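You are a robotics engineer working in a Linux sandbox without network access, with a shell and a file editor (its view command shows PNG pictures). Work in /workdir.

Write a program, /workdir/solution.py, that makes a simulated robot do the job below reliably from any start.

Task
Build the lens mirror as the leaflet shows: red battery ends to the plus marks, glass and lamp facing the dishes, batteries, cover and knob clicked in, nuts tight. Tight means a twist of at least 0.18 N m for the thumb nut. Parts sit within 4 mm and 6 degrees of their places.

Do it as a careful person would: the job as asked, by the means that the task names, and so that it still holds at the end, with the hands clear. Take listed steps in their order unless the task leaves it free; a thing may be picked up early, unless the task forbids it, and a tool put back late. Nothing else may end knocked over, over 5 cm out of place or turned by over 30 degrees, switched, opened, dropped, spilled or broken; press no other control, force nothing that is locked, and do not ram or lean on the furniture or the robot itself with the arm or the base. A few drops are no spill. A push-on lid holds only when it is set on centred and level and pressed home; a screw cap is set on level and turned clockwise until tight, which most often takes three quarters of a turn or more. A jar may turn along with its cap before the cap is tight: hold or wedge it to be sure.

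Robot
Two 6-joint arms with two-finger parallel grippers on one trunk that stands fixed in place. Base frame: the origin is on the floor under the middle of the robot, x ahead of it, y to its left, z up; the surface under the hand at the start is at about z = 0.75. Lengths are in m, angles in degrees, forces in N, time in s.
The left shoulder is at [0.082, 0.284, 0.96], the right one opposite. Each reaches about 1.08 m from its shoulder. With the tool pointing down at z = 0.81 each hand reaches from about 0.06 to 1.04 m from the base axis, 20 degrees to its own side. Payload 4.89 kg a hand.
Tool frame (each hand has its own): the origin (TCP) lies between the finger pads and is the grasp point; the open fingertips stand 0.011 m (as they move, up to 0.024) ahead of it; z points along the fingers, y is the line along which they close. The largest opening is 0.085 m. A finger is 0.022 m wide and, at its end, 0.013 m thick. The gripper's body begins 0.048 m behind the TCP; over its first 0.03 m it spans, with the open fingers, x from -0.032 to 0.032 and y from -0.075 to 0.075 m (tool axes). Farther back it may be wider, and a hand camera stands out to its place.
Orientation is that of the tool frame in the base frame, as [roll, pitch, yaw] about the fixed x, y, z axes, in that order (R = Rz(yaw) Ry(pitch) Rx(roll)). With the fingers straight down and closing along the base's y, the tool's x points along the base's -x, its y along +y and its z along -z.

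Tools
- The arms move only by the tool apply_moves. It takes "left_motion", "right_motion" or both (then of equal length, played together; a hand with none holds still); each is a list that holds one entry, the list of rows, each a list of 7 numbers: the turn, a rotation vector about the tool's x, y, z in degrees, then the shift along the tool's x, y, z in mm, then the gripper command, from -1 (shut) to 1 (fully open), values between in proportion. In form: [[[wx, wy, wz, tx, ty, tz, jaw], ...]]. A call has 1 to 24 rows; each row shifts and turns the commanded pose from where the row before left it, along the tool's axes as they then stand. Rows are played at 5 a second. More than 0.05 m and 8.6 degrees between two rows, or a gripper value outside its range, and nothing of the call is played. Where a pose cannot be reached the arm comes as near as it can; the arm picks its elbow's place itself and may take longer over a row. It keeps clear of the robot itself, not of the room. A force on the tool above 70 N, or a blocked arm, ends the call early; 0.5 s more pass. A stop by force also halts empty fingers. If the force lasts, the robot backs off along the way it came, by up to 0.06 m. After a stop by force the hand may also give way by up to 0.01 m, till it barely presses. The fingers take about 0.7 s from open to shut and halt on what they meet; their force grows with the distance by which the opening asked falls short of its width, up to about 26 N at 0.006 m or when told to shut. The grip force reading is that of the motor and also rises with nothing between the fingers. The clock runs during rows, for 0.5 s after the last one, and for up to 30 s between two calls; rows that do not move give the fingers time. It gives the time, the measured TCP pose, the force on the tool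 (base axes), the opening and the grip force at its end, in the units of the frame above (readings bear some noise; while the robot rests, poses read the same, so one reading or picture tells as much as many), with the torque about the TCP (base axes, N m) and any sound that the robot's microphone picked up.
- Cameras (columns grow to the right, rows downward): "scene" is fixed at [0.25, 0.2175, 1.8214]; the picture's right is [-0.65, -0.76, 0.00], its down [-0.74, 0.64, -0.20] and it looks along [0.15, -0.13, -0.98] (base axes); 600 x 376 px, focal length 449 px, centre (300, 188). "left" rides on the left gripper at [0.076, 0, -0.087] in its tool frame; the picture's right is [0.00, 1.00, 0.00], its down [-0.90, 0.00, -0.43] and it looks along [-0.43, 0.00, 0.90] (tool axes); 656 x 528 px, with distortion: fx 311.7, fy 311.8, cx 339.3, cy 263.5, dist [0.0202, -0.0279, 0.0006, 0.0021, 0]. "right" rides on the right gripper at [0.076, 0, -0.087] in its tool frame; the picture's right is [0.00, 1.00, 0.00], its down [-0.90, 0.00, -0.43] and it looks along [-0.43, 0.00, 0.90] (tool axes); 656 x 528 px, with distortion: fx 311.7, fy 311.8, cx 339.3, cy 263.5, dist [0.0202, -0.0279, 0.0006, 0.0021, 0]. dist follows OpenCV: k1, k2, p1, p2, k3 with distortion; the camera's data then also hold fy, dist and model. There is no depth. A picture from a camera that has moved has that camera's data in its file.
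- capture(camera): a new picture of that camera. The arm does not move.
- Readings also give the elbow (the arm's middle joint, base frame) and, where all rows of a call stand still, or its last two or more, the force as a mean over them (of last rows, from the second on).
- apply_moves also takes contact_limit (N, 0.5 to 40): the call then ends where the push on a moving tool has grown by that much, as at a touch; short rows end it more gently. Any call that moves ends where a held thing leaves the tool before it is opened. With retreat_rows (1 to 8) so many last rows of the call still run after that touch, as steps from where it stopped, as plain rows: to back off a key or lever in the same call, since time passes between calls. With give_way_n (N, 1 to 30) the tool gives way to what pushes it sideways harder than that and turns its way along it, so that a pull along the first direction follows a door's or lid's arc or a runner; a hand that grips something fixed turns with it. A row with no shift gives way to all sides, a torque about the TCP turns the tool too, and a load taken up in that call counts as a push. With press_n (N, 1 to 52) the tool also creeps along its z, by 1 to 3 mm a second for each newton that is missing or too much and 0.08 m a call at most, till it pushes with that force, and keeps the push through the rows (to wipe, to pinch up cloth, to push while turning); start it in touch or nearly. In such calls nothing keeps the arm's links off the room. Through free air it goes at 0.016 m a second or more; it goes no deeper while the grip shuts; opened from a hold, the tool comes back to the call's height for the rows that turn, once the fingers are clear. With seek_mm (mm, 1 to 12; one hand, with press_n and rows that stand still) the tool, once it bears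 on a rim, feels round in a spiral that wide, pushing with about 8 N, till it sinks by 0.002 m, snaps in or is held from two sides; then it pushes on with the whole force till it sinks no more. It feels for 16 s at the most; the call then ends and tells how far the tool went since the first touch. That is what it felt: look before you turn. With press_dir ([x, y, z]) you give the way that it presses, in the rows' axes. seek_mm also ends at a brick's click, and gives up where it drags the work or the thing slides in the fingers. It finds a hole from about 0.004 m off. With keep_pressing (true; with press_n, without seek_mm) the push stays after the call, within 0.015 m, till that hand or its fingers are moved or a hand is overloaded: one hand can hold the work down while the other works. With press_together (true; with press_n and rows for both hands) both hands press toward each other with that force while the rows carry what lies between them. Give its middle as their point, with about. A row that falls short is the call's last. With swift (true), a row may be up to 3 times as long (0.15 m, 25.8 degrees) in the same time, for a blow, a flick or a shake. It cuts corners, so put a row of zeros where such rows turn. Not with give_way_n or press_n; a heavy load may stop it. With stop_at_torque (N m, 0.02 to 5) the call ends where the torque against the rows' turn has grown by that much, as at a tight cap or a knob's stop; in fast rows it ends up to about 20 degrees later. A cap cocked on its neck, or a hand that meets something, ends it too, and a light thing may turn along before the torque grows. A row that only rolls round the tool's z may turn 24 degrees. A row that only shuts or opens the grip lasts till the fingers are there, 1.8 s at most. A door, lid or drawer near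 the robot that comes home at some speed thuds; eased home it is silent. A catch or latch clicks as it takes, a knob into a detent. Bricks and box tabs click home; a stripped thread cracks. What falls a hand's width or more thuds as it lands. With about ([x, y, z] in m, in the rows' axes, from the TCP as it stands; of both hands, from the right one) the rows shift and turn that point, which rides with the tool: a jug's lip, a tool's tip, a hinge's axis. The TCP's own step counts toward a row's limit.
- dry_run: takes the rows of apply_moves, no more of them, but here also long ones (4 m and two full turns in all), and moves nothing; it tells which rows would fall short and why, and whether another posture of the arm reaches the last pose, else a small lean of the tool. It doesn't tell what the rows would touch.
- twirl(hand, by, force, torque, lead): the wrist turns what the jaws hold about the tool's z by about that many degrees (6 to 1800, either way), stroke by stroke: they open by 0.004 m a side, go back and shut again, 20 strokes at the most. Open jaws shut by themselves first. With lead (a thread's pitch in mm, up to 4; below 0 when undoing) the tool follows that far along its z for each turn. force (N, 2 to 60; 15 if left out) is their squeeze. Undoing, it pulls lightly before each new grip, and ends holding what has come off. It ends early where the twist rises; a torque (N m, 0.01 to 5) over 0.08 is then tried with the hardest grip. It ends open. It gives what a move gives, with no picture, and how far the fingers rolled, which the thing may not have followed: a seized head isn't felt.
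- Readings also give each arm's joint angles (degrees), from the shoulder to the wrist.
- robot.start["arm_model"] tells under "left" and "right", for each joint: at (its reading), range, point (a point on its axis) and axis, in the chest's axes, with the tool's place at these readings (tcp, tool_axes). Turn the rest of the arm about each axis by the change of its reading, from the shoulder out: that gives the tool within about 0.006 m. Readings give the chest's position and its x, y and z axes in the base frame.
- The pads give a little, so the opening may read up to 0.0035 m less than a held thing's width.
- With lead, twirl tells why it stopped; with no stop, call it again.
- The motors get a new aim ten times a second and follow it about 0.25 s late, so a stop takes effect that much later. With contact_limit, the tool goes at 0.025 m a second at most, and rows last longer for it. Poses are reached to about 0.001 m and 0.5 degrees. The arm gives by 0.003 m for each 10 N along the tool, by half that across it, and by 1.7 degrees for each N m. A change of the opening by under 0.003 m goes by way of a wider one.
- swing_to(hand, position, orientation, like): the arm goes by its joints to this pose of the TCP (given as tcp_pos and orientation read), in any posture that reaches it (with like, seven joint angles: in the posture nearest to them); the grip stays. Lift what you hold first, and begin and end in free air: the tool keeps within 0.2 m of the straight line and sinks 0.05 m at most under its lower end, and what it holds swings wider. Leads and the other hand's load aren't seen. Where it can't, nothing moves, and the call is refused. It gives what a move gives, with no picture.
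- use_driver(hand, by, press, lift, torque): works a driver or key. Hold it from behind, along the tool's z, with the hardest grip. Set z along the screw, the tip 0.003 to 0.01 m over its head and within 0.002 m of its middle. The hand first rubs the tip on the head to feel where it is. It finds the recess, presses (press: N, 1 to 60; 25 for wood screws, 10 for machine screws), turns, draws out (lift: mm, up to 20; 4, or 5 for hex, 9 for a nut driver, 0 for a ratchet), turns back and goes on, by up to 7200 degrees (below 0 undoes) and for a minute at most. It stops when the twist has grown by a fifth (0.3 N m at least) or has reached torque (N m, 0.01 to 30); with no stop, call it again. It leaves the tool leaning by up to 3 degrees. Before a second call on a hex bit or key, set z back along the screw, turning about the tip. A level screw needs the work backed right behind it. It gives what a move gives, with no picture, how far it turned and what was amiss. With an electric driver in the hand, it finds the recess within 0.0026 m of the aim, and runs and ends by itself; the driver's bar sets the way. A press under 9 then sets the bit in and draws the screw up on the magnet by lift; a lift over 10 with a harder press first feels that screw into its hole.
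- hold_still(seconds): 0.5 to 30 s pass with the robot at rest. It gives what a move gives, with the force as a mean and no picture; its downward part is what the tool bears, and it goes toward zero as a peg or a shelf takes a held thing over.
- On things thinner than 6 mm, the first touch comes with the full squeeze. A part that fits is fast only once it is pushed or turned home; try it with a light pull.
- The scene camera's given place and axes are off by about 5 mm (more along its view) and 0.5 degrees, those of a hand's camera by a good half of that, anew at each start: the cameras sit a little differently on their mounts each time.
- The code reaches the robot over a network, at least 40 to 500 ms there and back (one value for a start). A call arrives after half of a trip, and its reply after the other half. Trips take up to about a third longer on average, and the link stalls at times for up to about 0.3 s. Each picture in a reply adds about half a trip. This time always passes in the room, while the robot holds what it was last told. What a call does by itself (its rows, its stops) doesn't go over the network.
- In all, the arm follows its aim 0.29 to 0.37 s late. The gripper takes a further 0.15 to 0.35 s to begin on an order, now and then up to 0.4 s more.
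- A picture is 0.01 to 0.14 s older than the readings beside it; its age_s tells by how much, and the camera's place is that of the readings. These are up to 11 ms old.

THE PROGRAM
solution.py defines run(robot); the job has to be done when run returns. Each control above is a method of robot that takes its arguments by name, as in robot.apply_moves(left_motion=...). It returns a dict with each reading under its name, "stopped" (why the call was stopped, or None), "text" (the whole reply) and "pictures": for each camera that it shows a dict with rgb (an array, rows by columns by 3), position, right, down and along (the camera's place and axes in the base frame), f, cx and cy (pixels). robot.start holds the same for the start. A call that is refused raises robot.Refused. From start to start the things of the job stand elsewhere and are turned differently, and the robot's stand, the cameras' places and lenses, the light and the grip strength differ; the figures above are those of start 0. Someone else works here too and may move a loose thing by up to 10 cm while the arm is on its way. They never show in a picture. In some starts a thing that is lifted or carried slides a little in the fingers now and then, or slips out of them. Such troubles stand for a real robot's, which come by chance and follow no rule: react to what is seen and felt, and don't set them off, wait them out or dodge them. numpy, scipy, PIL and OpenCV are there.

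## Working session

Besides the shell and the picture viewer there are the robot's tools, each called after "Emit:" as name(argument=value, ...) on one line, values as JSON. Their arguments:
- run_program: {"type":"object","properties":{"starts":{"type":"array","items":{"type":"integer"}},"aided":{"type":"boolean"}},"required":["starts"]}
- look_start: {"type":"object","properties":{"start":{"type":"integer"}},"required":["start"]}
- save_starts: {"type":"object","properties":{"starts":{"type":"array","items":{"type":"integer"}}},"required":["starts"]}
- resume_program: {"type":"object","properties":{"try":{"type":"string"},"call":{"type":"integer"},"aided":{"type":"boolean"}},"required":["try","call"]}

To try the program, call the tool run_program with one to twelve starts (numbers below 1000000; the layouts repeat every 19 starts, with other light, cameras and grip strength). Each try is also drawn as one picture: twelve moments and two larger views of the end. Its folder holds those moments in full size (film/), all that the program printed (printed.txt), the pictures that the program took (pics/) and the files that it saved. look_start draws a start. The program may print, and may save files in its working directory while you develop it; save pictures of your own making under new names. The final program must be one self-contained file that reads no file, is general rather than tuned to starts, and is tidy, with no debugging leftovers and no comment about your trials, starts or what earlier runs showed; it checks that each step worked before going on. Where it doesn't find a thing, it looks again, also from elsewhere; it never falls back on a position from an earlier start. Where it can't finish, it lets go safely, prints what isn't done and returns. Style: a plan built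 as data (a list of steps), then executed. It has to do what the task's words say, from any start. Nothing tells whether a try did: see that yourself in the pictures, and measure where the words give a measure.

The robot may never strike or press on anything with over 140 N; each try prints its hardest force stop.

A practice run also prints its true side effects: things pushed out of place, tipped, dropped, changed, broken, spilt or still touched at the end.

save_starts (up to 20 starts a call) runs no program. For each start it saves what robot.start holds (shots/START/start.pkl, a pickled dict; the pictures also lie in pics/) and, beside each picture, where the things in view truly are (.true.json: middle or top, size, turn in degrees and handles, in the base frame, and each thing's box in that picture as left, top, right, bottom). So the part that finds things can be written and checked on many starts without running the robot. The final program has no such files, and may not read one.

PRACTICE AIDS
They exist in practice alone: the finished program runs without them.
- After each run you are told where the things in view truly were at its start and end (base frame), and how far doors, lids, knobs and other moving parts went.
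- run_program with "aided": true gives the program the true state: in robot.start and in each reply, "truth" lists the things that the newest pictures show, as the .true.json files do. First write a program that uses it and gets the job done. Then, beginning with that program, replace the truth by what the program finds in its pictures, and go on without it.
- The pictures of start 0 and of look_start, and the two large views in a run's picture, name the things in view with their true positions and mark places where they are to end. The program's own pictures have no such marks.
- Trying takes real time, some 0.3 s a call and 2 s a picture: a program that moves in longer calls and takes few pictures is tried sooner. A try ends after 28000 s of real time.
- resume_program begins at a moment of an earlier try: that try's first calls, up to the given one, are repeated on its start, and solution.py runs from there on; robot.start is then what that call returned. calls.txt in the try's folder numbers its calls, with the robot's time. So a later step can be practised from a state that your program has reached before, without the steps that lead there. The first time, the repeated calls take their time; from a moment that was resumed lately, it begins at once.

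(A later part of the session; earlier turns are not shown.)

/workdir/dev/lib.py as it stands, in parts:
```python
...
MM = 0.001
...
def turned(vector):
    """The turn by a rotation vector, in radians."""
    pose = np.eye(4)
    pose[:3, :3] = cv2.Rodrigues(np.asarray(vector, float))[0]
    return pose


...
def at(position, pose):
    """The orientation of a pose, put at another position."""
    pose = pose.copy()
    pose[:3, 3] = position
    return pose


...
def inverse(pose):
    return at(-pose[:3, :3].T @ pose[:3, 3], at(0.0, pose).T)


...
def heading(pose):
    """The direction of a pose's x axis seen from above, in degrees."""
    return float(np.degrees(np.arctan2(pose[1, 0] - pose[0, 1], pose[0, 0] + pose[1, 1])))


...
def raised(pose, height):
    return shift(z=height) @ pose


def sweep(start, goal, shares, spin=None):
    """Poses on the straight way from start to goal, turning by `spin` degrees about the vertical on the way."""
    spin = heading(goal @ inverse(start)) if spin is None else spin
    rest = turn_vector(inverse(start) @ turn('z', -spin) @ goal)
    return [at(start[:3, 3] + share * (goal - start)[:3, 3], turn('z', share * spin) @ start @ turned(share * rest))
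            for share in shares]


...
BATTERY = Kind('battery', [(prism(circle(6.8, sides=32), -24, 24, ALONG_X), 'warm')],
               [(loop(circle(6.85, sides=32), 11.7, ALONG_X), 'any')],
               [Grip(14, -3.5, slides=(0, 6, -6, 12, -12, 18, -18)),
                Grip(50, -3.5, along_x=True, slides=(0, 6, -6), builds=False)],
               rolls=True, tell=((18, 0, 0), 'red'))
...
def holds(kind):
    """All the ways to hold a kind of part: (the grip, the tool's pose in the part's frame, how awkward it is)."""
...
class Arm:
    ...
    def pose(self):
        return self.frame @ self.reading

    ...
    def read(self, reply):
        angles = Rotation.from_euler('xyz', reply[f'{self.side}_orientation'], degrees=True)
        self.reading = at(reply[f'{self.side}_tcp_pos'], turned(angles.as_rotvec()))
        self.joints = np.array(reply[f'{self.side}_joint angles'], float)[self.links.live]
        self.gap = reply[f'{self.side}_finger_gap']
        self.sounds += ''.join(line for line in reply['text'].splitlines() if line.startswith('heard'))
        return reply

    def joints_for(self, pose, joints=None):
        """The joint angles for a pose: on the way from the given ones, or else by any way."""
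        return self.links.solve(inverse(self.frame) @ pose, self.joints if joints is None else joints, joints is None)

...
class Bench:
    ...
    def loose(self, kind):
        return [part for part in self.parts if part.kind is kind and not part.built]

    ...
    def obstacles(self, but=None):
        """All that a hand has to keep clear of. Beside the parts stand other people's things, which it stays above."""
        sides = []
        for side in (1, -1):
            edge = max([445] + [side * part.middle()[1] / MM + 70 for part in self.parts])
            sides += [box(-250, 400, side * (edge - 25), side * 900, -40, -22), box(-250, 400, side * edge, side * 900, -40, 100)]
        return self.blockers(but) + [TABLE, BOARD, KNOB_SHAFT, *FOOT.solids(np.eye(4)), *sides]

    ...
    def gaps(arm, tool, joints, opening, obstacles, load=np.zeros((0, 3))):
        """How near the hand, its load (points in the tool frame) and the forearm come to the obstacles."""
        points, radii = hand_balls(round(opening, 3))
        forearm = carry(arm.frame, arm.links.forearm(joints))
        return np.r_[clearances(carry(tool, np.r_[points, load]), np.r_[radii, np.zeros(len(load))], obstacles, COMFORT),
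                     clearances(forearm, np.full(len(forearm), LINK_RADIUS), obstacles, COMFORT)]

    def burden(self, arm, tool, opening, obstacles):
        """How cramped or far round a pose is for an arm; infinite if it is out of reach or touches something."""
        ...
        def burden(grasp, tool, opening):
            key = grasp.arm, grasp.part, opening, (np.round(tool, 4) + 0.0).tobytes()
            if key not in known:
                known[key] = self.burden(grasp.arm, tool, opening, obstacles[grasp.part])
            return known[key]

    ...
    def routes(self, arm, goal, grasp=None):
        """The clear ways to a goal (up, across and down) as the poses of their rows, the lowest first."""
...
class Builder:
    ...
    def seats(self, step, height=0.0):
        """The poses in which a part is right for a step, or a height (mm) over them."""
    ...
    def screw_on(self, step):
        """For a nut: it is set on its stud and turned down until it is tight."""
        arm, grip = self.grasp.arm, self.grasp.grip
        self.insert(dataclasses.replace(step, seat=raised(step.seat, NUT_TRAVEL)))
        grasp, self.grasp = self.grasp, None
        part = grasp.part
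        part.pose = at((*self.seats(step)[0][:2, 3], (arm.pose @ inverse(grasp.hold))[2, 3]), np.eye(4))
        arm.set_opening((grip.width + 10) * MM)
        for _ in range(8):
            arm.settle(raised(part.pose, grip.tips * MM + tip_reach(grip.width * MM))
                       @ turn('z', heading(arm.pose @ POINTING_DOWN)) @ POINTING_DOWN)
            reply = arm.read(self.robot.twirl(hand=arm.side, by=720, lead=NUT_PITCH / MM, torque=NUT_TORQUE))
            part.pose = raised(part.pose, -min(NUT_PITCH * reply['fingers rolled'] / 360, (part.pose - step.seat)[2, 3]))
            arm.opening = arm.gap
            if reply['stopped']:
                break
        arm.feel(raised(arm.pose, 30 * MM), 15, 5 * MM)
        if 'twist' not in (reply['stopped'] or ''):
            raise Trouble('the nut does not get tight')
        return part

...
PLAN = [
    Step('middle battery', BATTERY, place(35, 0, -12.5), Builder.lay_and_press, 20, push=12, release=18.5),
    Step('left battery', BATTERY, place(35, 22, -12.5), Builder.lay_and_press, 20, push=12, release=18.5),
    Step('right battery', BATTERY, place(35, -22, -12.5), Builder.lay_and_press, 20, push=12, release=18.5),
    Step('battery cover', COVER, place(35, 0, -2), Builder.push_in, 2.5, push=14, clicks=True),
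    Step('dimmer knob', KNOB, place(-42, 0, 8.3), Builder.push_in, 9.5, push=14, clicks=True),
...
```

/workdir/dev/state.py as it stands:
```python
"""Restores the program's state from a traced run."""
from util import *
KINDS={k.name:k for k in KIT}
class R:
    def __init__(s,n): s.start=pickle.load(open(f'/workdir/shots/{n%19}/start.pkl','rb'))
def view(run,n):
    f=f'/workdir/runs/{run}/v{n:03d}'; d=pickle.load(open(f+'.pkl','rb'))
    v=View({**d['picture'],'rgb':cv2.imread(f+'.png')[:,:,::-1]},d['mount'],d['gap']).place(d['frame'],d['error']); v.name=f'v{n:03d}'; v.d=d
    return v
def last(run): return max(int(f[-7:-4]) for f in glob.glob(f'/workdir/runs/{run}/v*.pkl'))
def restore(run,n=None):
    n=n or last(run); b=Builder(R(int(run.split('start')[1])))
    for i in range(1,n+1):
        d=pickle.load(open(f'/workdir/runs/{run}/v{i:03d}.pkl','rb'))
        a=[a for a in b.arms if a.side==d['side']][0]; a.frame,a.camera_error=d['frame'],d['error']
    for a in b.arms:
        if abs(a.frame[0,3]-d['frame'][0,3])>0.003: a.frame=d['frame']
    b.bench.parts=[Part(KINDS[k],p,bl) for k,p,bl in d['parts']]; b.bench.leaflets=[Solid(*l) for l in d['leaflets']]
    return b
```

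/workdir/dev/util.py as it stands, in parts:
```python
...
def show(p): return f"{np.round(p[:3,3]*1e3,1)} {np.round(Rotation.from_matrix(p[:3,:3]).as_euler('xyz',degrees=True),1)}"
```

```bash
cd /workdir/runs && grep -h "too hard" 011_start8/trace.txt | grep "^\[[0-9 ]*\] {" | head -2; grep -m1 "too hard" 011_start8/calls.txt | cut -c1-600;  for s in 7 11 17; do echo == $s; grep "twirl\|FIT nut \['v...', " 011_start$s/trace.txt | sed -e "s/0 {'hand.*0.28}//; s/moved \[[^]]*\] \[[^]]*\]//; s/stopped: the twist at the wrist rose to the torque asked for/TWIST/; s/fingers rolled//" | cut -c1-190; done; sed -n '735,742p' 011_start17/calls.txt | cut -c1-200
```

```text
== 7
[639 1125]    . l twirl  [-3.7, -75.8, 183.9] [179.4, 0.1, 0.2] f [0.4, -0.5, -0.1] tz -0.01 gap 0.0381 [': 720.0', 'strokes: 5']
[644 1183]    . l twirl  [-4.9, -75.7, 184.6] [179.8, 0.2, 0.4] f [-0.3, 0.8, 0.3] tz 0.01 gap 0.0381 [': 720.0', 'strokes: 5']
[649 1240]    . l twirl  [-2.8, -75.9, 182.5] [179.0, 0.3, 0.4] f [-0.5, 0.0, -0.1] tz 0.0 gap 0.0385 [': 720.0', 'strokes: 5']
[654 1267]    . l twirl  [-3.4, -76.4, 184.1] [180.0, -0.1, 156.2] f [0.3, -0.1, -0.6] tz 0.0 gap 0.0381 [': 9.0', 'strokes: 2', 'TWIST']
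[662 1279]   FIT nut ['v088', 'v089'] 2 [48, 54] [41, 34] 0.74 [-3.3,-76.1,163.3] [0.2,0.0,0.0]  est-true [0.1, 0.3, -0.5] tilt 0 yaw -160.0
[693 1373]    . l twirl  [-4.0, 75.8, 188.1] [179.9, -0.8, 31.4] f [-0.2, 0.0, 0.7] tz -0.01 gap 0.038 [': 720.0', 'strokes: 5']
[698 1430]    . l twirl  [-4.6, 75.6, 186.9] [179.8, -1.0, 31.8] f [0.8, -0.3, -0.3] tz -0.02 gap 0.038 [': 720.0', 'strokes: 5']
[703 1485]    . l twirl  [-4.9, 75.4, 184.4] [-179.2, -0.8, 31.8] f [-0.1, -0.1, 0.2] tz -0.04 gap 0.038 [': 720.0', 'strokes: 5']
[707 1502]    . l twirl  [-5.6, 75.5, 183.7] [-179.6, -0.1, 10.9] f [0.0, -0.4, -0.8] tz 0.01 gap 0.038 [': 9.0', 'strokes: 2', 'TWIST']
[732 1539]   FIT nut ['v093', 'v094'] 2 [48, 51] [36, 40] 0.77 [-4.4,76.1,163.1] [-0.1,-0.0,0.0]  est-true [0.0, 0.5, -0.7] tilt 0 yaw 73.0
== 11
[589 1133]    . l twirl  [-4.1, -76.0, 188.7] [-179.8, 0.4, 150.3] f [0.2, -0.8, -0.2] tz 0.0 gap 0.0387 [': 720.0', 'strokes: 6']
[594 1193]    . l twirl  [-3.9, -74.7, 186.7] [-179.0, 0.6, 150.9] f [0.0, 0.3, -0.9] tz 0.04 gap 0.0396 [': 720.0', 'strokes: 6']
[596 1249]    . l twirl  [-4.3, -76.7, 184.9] [-179.7, 0.2, 151.1] f [0.4, 0.0, 0.2] tz -0.02 gap 0.039 [': 720.0', 'strokes: 6']
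[601 1269]    . l twirl  [-4.1, -75.9, 184.1] [-179.7, 0.3, 178.7] f [-0.7, 0.7, -0.4] tz -0.02 gap 0.0385 [': 26.0', 'strokes: 2', 'TWIST']
[609 1281]   FIT nut ['v082', 'v083'] 2 [48, 53] [38, 36] 0.73 [-3.6,-76.6,162.9] [0.2,0.1,0.0]  est-true [-0.2, 0.8, -0.9] tilt 0 yaw 44.0
[640 1382]    . l twirl  [-5.4, 76.4, 187.1] [-179.8, 0.0, 77.4] f [-0.9, -0.1, 0.3] tz 0.02 gap 0.04 [': 720.0', 'strokes: 5']
[642 1436]    . l twirl  [-5.5, 75.8, 186.3] [-178.8, 0.0, 77.8] f [-0.3, 0.4, -0.2] tz -0.03 gap 0.0392 [': 720.0', 'strokes: 5']
[647 1494]    . l twirl  [-6.9, 76.1, 184.3] [179.7, -0.5, 78.5] f [0.5, -1.4, -0.8] tz -0.02 gap 0.0392 [': 720.0', 'strokes: 5']
[652 1516]    . l twirl  [-6.9, 75.8, 183.6] [179.9, -0.1, 96.9] f [-0.3, -0.1, 0.1] tz -0.01 gap 0.0397 [': 38.0', 'strokes: 2', 'TWIST']
[673 1550]   FIT nut ['v087', 'v088'] 2 [51, 51] [33, 41] 0.73 [-5.5,75.6,163.0] [0.1,0.0,0.0]  est-true [-0.1, 1.0, -0.8] tilt 0 yaw 168.0
== 17
[675 1347]    . l twirl  [-3.4, -76.5, 187.8] [-179.5, 0.6, 0.1] f [0.2, -0.8, 0.6] tz 0.03 gap 0.0383 [': 720.0', 'strokes: 5']
[677 1401]    . l twirl  [-3.3, -75.1, 184.6] [-180.0, 0.8, 0.4] f [-0.1, -0.3, 0.3] tz 0.04 gap 0.0383 [': 720.0', 'strokes: 5']
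[682 1459]    . l twirl  [-2.9, -76.2, 183.6] [-179.5, 0.3, 0.3] f [0.1, -0.6, -0.3] tz 0.0 gap 0.0383 [': 720.0', 'strokes: 5']
[685 1485]    . l twirl  [-2.9, -76.1, 183.4] [-179.9, 0.0, 157.0] f [0.1, -0.3, -0.6] tz 0.0 gap 0.0383 [': 8.0', 'strokes: 2', 'TWIST']
[694 1500]   FIT nut ['v095', 'v096'] 2 [50, 46] [38, 37] 0.78 [-3.1,-76.6,162.8] [0.4,0.0,0.0]  est-true [0.3, 0.8, -1.0] tilt 0 yaw 84.0
[728 1612]    . l twirl  [-6.8, 76.0, 188.4] [-179.2, 0.1, 32.9] f [0.0, 0.1, -0.2] tz -0.01 gap 0.0381 [': 720.0', 'strokes: 5']
[733 1671]    . l twirl  [-7.1, 75.8, 186.2] [179.9, -0.3, 33.1] f [-0.4, -0.2, 0.0] tz 0.01 gap 0.0381 [': 720.0', 'strokes: 5']
[738 1730]    . l twirl  [-6.9, 75.1, 184.4] [-179.3, -0.8, 33.2] f [-0.5, -0.4, 0.0] tz 0.02 gap 0.0381 [': 720.0', 'strokes: 5']
[742 1747]    . l twirl  [-9.2, 74.2, 183.9] [180.0, -0.1, 18.8] f [0.4, -0.2, 0.4] tz -0.03 gap 0.0387 [': 0.0', 'strokes: 2', 'TWIST']
[770 1794]   FIT nut ['v100', 'v101'] 2 [50, 52] [33, 43] 0.75 [-3.8,75.4,163.1] [-0.0,0.0,-0.0]  est-true [-0.4, 0.8, -0.7] tilt 0 yaw 28.0
735 1674.1 s apply_moves
736 1675.6 s apply_moves
737 1677.0 s apply_moves
738 1729.7 s twirl
739 1731.2 s apply_moves
740 1732.6 s apply_moves
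741 1734.1 s apply_moves
742 1747.4 s twirl
```

```bash
cd /workdir/runs && for s in 7 18; do echo == $s; grep -B6 -A12 "left the tool" 011_start$s/trace.txt | sed -e 's/moved \[[^]]*\] \[[^]]*\]//' | cut -c1-230 | head -24 | grep -v "pic \|apply [23]  "; done; echo; grep -B8 -A1 "did not get hold" 011_start7/trace.txt | cut -c1-230; grep -B12 "did not get hold" 011_start7/trace.txt | grep "GRASP\|FIT" | cut -c1-250
```

```text
== 7
[193 357]    . l apply 11 {'contact_limit': 6} [108.3, 342.4, -0.7] [180.0, -23.7, -17.9] f [-0.3, -0.2, 0.7] tz -0.02 gap 0.0263 
[196 361]    . l apply 1  [108.2, 342.8, -1.3] [179.9, -23.7, -17.9] f [0.5, -0.8, 0.1] tz 0.0 gap 0.0132 
[197 363]    . l apply 7 {'contact_limit': 15} [108.1, 342.7, 28.9] [179.9, -23.7, -17.9] f [0.2, -0.3, -1.0] tz 0.0 gap 0.0132 
[199 367]    . l apply 24  [95.2, 230.0, 209.3] [179.9, -23.6, -68.0] f [1.0, -0.6, 0.1] tz -0.01 gap 0.0 ['heard: thud', 'stopped in row 17 (left hand): the held thing left the tool; the commanded pose is now the measured one']
[199 367] TROUBLE <run_path>.Trouble: the left hand was stopped on its way (stopped in row 17 (left hand): the held thing left the tool; the commanded pose is now the measured one)
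[199 367] STEP right battery
[201 371]    . l apply 11  [104.7, 138.9, 187.3] [-179.8, 0.1, -89.9] f [0.3, 0.3, 0.5] tz 0.02 gap 0.0 
[202 372]    . l apply 1  [104.9, 139.1, 187.2] [-179.8, 0.1, -89.9] f [-0.2, -0.3, -0.4] tz -0.01 gap 0.0852 
[205 377]    . l apply 19  [40.6, 203.9, 188.0] [-179.9, -0.1, -180.0] f [0.2, -0.4, -0.7] tz -0.04 gap 0.0852 
[208 382]    . l apply 19  [104.2, 269.8, 187.7] [179.8, -0.1, 90.5] f [0.2, 0.2, 0.0] tz -0.01 gap 0.0852 
[209 382] STOCK 3 13
[209 382]      post [95.0,185.0,-24.2] [-0.1,0.1,0.4]
[209 382]      post [95.1,255.1,-24.1] [-0.1,0.1,0.2]
[209 382]      mirror [94.9,-212.1,34.6] [1.2,-0.2,-0.2]
== 18
[72 153]    . l apply 12 {'contact_limit': 6} [-1.6, 285.9, -0.3] [180.0, -0.1, 137.2] f [0.5, -1.0, -0.3] tz 0.01 gap 0.0254 
[76 159]    . l apply 1  [-1.4, 285.6, -0.4] [179.9, -0.1, 137.2] f [-0.3, 0.2, 0.3] tz 0.0 gap 0.014 
[77 161]    . l apply 7 {'contact_limit': 15} [-1.7, 284.9, 30.5] [179.9, -0.1, 137.2] f [0.4, -0.5, -0.2] tz 0.01 gap 0.014 
[79 164]    . l apply 16  [20.3, 116.7, 46.4] [-180.0, 0.0, 163.1] f [0.4, 3.1, 0.1] tz -0.03 gap 0.0 ['stopped in row 10 (left hand): the held thing left the tool; the commanded pose is now the measured one']
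[79 164] TROUBLE <run_path>.Trouble: the left hand was stopped on its way (stopped in row 10 (left hand): the held thing left the tool; the commanded pose is now the measured one)
[79 164] STEP middle battery
[81 167]    . l apply 8  [-15.1, 136.3, 133.2] [-179.9, -0.3, 149.8] f [-1.1, 0.5, -0.1] tz 0.01 gap 0.0 
[82 169]    . l apply 1  [-14.7, 136.3, 133.2] [-179.9, -0.3, 149.9] f [-0.5, 0.5, -0.1] tz 0.01 gap 0.0852 
[85 174]    . l apply 19  [39.2, 151.7, 133.9] [-179.8, -0.1, 60.0] f [-0.6, 0.0, -0.1] tz 0.01 gap 0.0852 
[88 179]    . l apply 15  [59.2, 118.2, 133.1] [179.9, -0.3, 0.3] f [0.6, -0.2, 0.5] tz 0.01 gap 0.0852 
[89 179] STOCK 4 11
[89 179]      post [95.9,184.9,-23.7] [-0.1,-0.0,-1.2]
[89 179]      post [95.7,254.6,-23.2] [-0.1,0.1,0.3]
[89 179]      mirror [95.6,-212.4,34.4] [1.6,-0.7,0.1]

[165 299]    . l apply 12 {'contact_limit': 6} [155.3, 326.0, -2.4] [-179.7, -12.3, 162.0] f [0.0, 0.3, 0.5] tz 0.0 gap 0.026 
[166 300]    . l apply 3  [156.2, 325.0, -2.3] [179.9, -12.0, 162.1] f [-0.2, -0.6, -0.4] tz 0.01 gap 0.026 
[167 301]    . l apply 3  [155.4, 326.2, -2.4] [179.9, -12.0, 162.1] f [-0.1, -0.5, -0.3] tz 0.0 gap 0.026 
[168 302]    . l apply 3  [155.9, 325.2, -3.0] [180.0, -12.7, 162.1] f [0.6, 0.5, 0.4] tz 0.0 gap 0.026 
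[169 304]    . l apply 3  [155.8, 325.4, -1.9] [179.9, -12.0, 162.1] f [-0.5, -0.4, 0.0] tz -0.01 gap 0.026 
[170 305]    . l apply 1  [157.2, 324.9, 3.4] [179.9, -12.2, 162.1] f [0.5, 0.1, 11.8] tz 0.03 gap 0.0 
[171 307]    . l apply 1  [157.4, 324.8, 3.1] [179.9, -12.4, 162.1] f [0.2, 0.4, 0.4] tz 0.01 gap 0.0261 
[172 309]    . l apply 10 {'contact_limit': 15} [155.6, 326.0, 41.8] [179.9, -12.3, 162.1] f [0.5, -0.7, 0.5] tz 0.03 gap 0.0261 
[172 309] TROUBLE <run_path>.Trouble: the fingers did not get hold of the battery
[172 309] STEP right battery
```

```bash
cd /workdir/runs && awk '/STEP right battery/{p++} p>=1&&p<=3' 011_start7/trace.txt | grep "GRASP\|FIT\|battery \[\|pic" | sed -e 's/moved \[[^]]*\] \[[^]]*\]//' | cut -c1-200 | head -24; grep "too hard" 011_start8/trace.txt | head -1 | cut -c150-500; echo; awk '/STEP middle battery/{p++} p==2' 011_start18/trace.txt | grep "GRASP\|STOCK\|battery \[" | cut -c1-150 | head; grep -A13 -m1 STOCK 011_start18/trace.txt | cut -c1-100
```

```text
[159 290]  GRASP left True part [133.4,332.5,-26.4] [0.0,0.1,162.0] hold [-23.0,0.0,23.8] [180.0,-12.0,-0.0] 0.026000000000000002 7.6
[160 290]    pic v028 left drift 0.16
[160 290]   FIT battery ['v028'] 2 [100] [100] 1.0 [133.8,332.7,-26.2] [0.0,-0.2,162.0]  est-true [1.2, 0.1, 0.3] tilt 101 yaw -108.0
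[176 314]    pic v029 left drift 0.45
[179 319]    pic v030 left drift 0.76
[183 328]    pic v031 left drift 0.42
[183 328]      battery [134.0,334.6,-26.2] [0.0,-0.0,162.1]
[187 349]  GRASP left True part [134.0,334.6,-26.2] [0.0,-0.0,162.1] hold [27.8,0.0,24.5] [180.0,-24.0,180.0] 0.026000000000000002 12.8
[188 349]    pic v032 left drift 0.98
[188 349]   FIT battery ['v032'] 2 [97] [95] 0.98 [134.5,334.2,-25.6] [0.0,-0.4,162.1]  est-true [1.9, -0.4, 0.9] tilt 115 yaw -108.0
[203 372]    pic v033 left drift 1.18
[206 377]    pic v034 left drift 0.46
[209 382]    pic v035 left drift 0.45
[209 382]      battery [164.6,210.1,-26.6] [0.0,0.3,-165.8]
[213 400]  GRASP left True part [164.6,210.1,-26.6] [0.0,0.3,-165.8] hold [-12.0,0.0,22.1] [180.0,0.0,180.0] 0.026000000000000002 10.5
[214 400]    pic v036 left drift 0.83
[214 400]   FIT battery ['v036'] 2 [95] [95] 1.0 [164.9,209.9,-26.2] [0.0,-0.7,-165.9]  est-true [1.3, 0.3, 0.3] tilt 130 yaw -76.0
[229 425]    pic v037 left drift 0.2
[229 425]   FIT battery ['v037'] 1.5 [52] [51] 0.98 [36.3,-22.1,24.3] [0.2,0.8,0.5]  est-true [-0.3, 1.3, 0.8] tilt 130 yaw 89.0
[229 425]   FIT battery ['v037'] 8 [52] [51] 0.98 [35.6,-22.2,25.2] [0.2,1.9,0.5]  est-true [-1.0, 1.2, 1.7] tilt 130 yaw 89.0
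[234 431]    pic v038 left drift 0.34
[234 431]   FIT battery ['v038'] 1.5 [52] [52] 1.0 [34.1,-22.0,10.7] [0.0,0.2,0.1]  est-true [-0.5, 0.4, 0.2] tilt 130 yaw 89.0
[234 431]   FIT battery ['v038'] 8 [52] [52] 1.0 [33.5,-22.1,11.3] [0.0,1.0,0.1]  est-true [-1.1, 0.3, 0.8] tilt 130 yaw 89.0
[255 463]    pic v039 left drift 0.72
gap 0.0385 ['fingers rolled: 680.0', 'strokes: 6', 'stopped: it turns too hard, or the strokes slip, at about 0.27 N m']

[89 179] STOCK 4 11
[89 179]      battery [58.6,113.8,-21.0] [0.0,-1.1,5.6]
[89 179]      battery [70.9,361.9,-26.3] [0.0,-0.0,-171.1]
[89 179]      battery [-0.3,276.2,-20.0] [0.0,-0.3,-41.1]
[93 204]  GRASP left True part [-0.3,276.2,-20.0] [0.0,-0.3,-41.1] hold [-0.0,0.0,20.6] [180.0,0.0,180.0] 0.026000000000000002 15.4
[94 204]   FIT battery ['v022'] 2 [97] [90] 0.93 [-0.0,276.5,-19.7] [-0.0,-0.0,-40.9] moved [0.3,0.4,0.2] [0.2,0.2,0.2] est-true [0.4, 0.9, 0.8] tilt 
[108 227]   FIT battery ['v023'] 1.5 [64] [24] 0.38 [34.8,0.9,25.3] [0.3,-0.4,-1.3] moved [0.5,0.5,0.0] [0.1,-0.6,-0.8] est-true [-0.8, -0.7, -0.2] ti
[108 227]   FIT battery ['v023'] 8 [54] [20] 0.37 [43.0,0.5,16.2] [0.3,-5.5,-0.5] moved [8.6,0.1,-9.2] [-0.0,-5.7,-0.1] est-true [7.4, -1.1, -9.3] til
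[113 234]   FIT battery ['v024'] 1.5 [69] [59] 0.86 [36.0,0.2,10.9] [0.4,-0.5,-0.6] moved [-0.0,0.4,0.1] [0.1,-0.4,-0.4] est-true [-0.6, -0.4, 0.4] ti
[113 234]   FIT battery ['v024'] 8 [54] [21] 0.39 [41.9,-0.0,4.6] [0.3,-0.4,-0.0] moved [5.9,0.2,-6.2] [0.0,-0.3,0.2] est-true [5.3, -0.6, -5.9] tilt 
[61 100] STOCK 29 11
[61 100]      post [95.9,184.9,-23.7] [-0.1,-0.0,-1.2]
[61 100]      post [95.7,254.6,-23.2] [-0.1,0.1,0.3]
[61 100]      mirror [95.6,-212.4,34.4] [1.6,-0.7,0.1]
[61 100]      lamp bar [115.5,-22.2,-21.6] [-0.2,0.6,168.0]
[61 100]      blue dish [-114.9,32.1,-19.5] [-0.3,-0.1,-3.6]
[61 100]      green dish [-129.8,167.0,-21.3] [-2.2,-12.1,4.8]
[61 100]      battery [58.6,113.8,-21.0] [0.0,-1.1,5.6]
[61 100]      battery [-2.2,285.5,-20.5] [0.0,0.0,-43.1]
[61 100]      battery [70.9,361.9,-26.3] [0.0,-0.0,-171.1]
[61 100]      nut [-126.4,312.5,-24.9] [-6.7,-7.6,0.9]
[61 100]      cover [168.5,224.8,-29.0] [4.6,-4.1,132.5]
[61 100] CAL left [472.9,-119.9,784.4] [-0.0,0.0,0.1] [3.0,0.6,-0.2] [0.0,0.0,-0.1]
[61 100] CAL right [473.7,-120.3,783.4] [-0.0,0.0,-0.1] [-2.4,-1.1,2.1] [-0.5,0.0,-0.1]
```

```bash
cd /workdir/runs && for r in 008_start0 011_start11 011_start4; do grep drift $r/trace.txt | awk '{printf "%s ", $NF}' | cut -c1-300; echo; done; cd ../dev; cat > t_drift.py <<'EOF'
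from state import *
import re
run=sys.argv[1]; L=open(f'/workdir/runs/{run}/trace.txt').read().split('\n'); lastl={}
for l in L:
    m=re.search(r'\. ([lr]) \w+ \d+ (\{.*\})? (\[.*?\]) (\[.*?\])',l)
    if m: lastl[m[1]]=(np.array(eval(m[3])),np.array(eval(m[4])))
    m=re.search(r'pic v(\d+) (\w)',l)
    if m and 18<int(m[1])<40:
        v=view(run,int(m[1])); p,o=lastl[m[2]]; T=at(p*MM,turned(Rotation.from_euler('xyz',o,degrees=True).as_rotvec()))
        print(m[1],m[2],o,'tool-frame',show(inverse(T)@v.tool),'world',np.round((v.tool-T)[:3,3]*1e3,1),v.d['picture'].get('age_s'))
EOF
python t_drift.py 011_start11
```

```text
0.54 0.45 0.47 0.39 0.46 0.14 0.35 0.71 1.01 0.92 0.29 0.5 0.52 0.5 0.33 0.36 0.95 0.84 0.38 1.06 1.08 0.66 1.09 0.59 1.17 1.18 0.74 1.04 0.55 0.22 0.53 0.32 0.61 0.8 0.29 0.29 0.56 1.05 1.21 0.19 0.59 0.31 0.69 0.31 0.47 0.48 0.23 0.93 0.56 0.31 0.38 0.4 0.34 0.3 0.66 0.27 0.44 0.49 0.9 1.21 0.75 0

0.19 0.5 0.63 0.17 0.32 0.16 0.18 0.96 1.48 0.33 0.49 0.5 0.37 0.15 0.18 0.36 0.72 0.74 0.26 0.3 0.39 1.13 1.45 1.49 1.53 1.63 1.03 1.66 0.84 0.51 0.37 1.03 1.54 0.55 0.34 0.37 0.36 1.46 0.23 0.24 0.25 0.06 0.78 0.99 0.79 0.87 0.78 0.27 0.64 0.52 0.55 0.49 0.93 1.15 0.92 0.9 0.98 1.05 1.08 1.49 1.06

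0.32 0.47 0.4 0.58 0.7 0.32 0.54 1.09 1.84 1.05 

019 l [179.8  -0.4 158.8] tool-frame [-0.2  0.1  0.1] [ 0.  -0.   0.1] world [ 0.2 -0.  -0.1] 0.054
020 l [ 179.9    0.2 -179.9] tool-frame [-0.   0.   0.3] [0.  0.  0.1] world [ 0.   0.  -0.3] 0.055
021 l [-179.8    0.8  179.6] tool-frame [ 0.3 -0.2  0.1] [0.  0.  0.1] world [-0.3 -0.2 -0.1] 0.051
022 l [-179.8   -0.2   90.4] tool-frame [-0.3  1.   0.4] [-0.1  0.   0.1] world [ 1.  -0.3 -0.4] 0.049
023 l [-179.9    0.     0.1] tool-frame [0.5 1.3 0.3] [-0.   0.1  0.1] world [ 0.5 -1.3 -0.3] 0.041
024 l [-179.9   -0.2  -36.6] tool-frame [1.  1.  0.2] [0.  0.1 0.1] world [ 0.2 -1.5 -0.2] 0.034
025 l [-179.7   -0.2    0. ] tool-frame [0.6 1.4 0.3] [-0.1  0.1  0.1] world [ 0.6 -1.4 -0.3] 0.044
026 l [-179.9   -0.1   -0.4] tool-frame [0.8 1.4 0.4] [-0.   0.1  0. ] world [ 0.8 -1.4 -0.4] 0.047
027 l [-179.7    0.3   89.9] tool-frame [-0.3  0.8  0.5] [-0.   0.1  0.1] world [ 0.8 -0.3 -0.5] 0.042
028 l [-179.8   -0.1    0. ] tool-frame [0.6 1.5 0.5] [-0.   0.1  0.1] world [ 0.6 -1.5 -0.5] 0.03
029 l [179.9   0.3  85.2] tool-frame [-0.5  0.7  0.2] [-0.   0.   0.1] world [ 0.6 -0.5 -0.2] 0.045
030 l [-179.8   -0.1 -179.8] tool-frame [0.3 0.  0.4] [0.  0.  0.1] world [-0.3  0.  -0.4] 0.045
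031 l [179.9  -0.2 179.8] tool-frame [ 0.4  0.  -0. ] [ 0.  0. -0.] world [-0.4  0.   0. ] 0.024
032 l [179.8   0.2  89.8] tool-frame [-0.5  0.8  0.4] [-0.1  0.   0. ] world [ 0.8 -0.5 -0.4] 0.025
033 l [180.    0.2   0.2] tool-frame [0.6 1.3 0.4] [-0.   0.1  0. ] world [ 0.6 -1.3 -0.4] 0.034
034 l [179.4   0.6 136.3] tool-frame [-0.1  0.5  0.3] [-0.1 -0.   0. ] world [ 0.4  0.3 -0.3] 0.028
035 l [-180.    0.  180.] tool-frame [ 0.1 -0.1  0.4] [0. 0. 0.] world [-0.1 -0.1 -0.4] 0.038
036 l [179.6  -0.1 180. ] tool-frame [ 0.  -0.2  0.3] [-0.   0.1  0. ] world [-0.  -0.2 -0.3] 0.04
037 l [-179.8   -0.1 -180. ] tool-frame [ 0.2 -0.2  0.2] [-0.  -0.   0.1] world [-0.2 -0.2 -0.2] 0.039
038 l [179.8   0.4 -89.8] tool-frame [1.2 0.6 0.6] [0.1 0.1 0.2] world [-0.6 -1.2 -0.6] 0.038
039 r [-170.6  -12.7  164.9] tool-frame [-0.   0.  -0.3] [-0.1 -0.1  0. ] world [0.1 0.  0.2] 0.057
```

```bash
cd /workdir/dev && cat > t_park.py <<'EOF'
from state import *
def tool(p,o): return at(np.array(p)*MM,turned(Rotation.from_euler('xyz',o,degrees=True).as_rotvec()))
b=restore('011_start4'); a=b.arms[0]; T=tool([56.3,-33.6,133.4],[179.9,-39.8,149.6]); a.joints=a.joints_for(T); a.reading=inverse(a.frame)@T
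print(a.joints); print(len(list(b.bench.routes(a,a.home))))
goal=a.home; spin=heading(goal@inverse(T)); first=raised(T,goal[2,3]-T[2,3]); j=a.joints
for t in sweep(first,goal,np.linspace(0,1,40),spin):
    j2=a.joints_for(t,j); print(np.round(t[:3,3]*1e3), None if j2 is None else np.round(j2), None if j2 is None else b.bench.gaps(a,t,j2,0.085,b.bench.obstacles()))
    if j2 is None: break
    j=j2
EOF
python t_park.py | head -20; cat > t_seat.py <<'EOF'
from state import *
b=restore('011_start7',28); step=PLAN[2]; part=b.bench.loose(BATTERY)[0]; a=b.arms[0]; a.joints=a.joints_for(a.home)
print([show(p.pose) for p in b.bench.parts if p.kind is BATTERY]); obs=b.bench.obstacles(part); seat=b.seats(step,step.release)[0]
for grip,hold,cost in sorted(holds(BATTERY),key=lambda w:w[2])[:8]:
    t=seat@hold; j=a.joints_for(t); print(show(hold), j if j is None else np.round(j), j is not None and np.round(b.bench.gaps(a,t,j,0.019,obs)*1e3,1), b.bench.burden(a,part.pose@hold,0.026,obs))
EOF
python t_seat.py
```

```text
[33.32199352 53.76635934 43.13659956 57.13579249 88.32461155  2.12803535]
0
[ 56. -34. 319.] None None
['[ 34.4   0.6 -12.1] [ 0.  -0.4  0.4]', '[ 34.7  22.4 -11.8] [ 0.  -0.5  0.1]', '[133.4 332.5 -26.4] [  0.    0.1 162. ]']
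[-0.   0.  20.6] [180.   0. 180.] [ 41.  42.  83. 125.  90.  41.] [7.8 2.6] inf
[ 0.  -0.  20.6] [180.   0.  -0.] [  41.   42.   83.  125.   90. -139.] [7.8 2.6] inf
[ 6.   0.  20.6] [180.   0. 180.] [ 40.  43.  82. 124.  90.  41.] [7.8 2.6] inf
[-6.   0.  20.6] [180.   0.  -0.] [  41.   42.   83.  125.   90. -139.] [7.8 2.6] inf
[-6.   0.  20.6] [180.   0. 180.] [ 41.  42.  83. 125.  90.  41.] [7.8 2.6] inf
[ 6.  -0.  20.6] [180.   0.  -0.] [  40.   43.   82.  124.   90. -139.] [7.8 2.6] inf
[12.   0.  20.6] [180.   0. 180.] [ 40.  43.  81. 124.  90.  40.] [7.7 2.6] inf
[-12.    0.   20.6] [180.   0.  -0.] [  41.   41.   84.  125.   90. -138.] [7.9 2.6] inf
```

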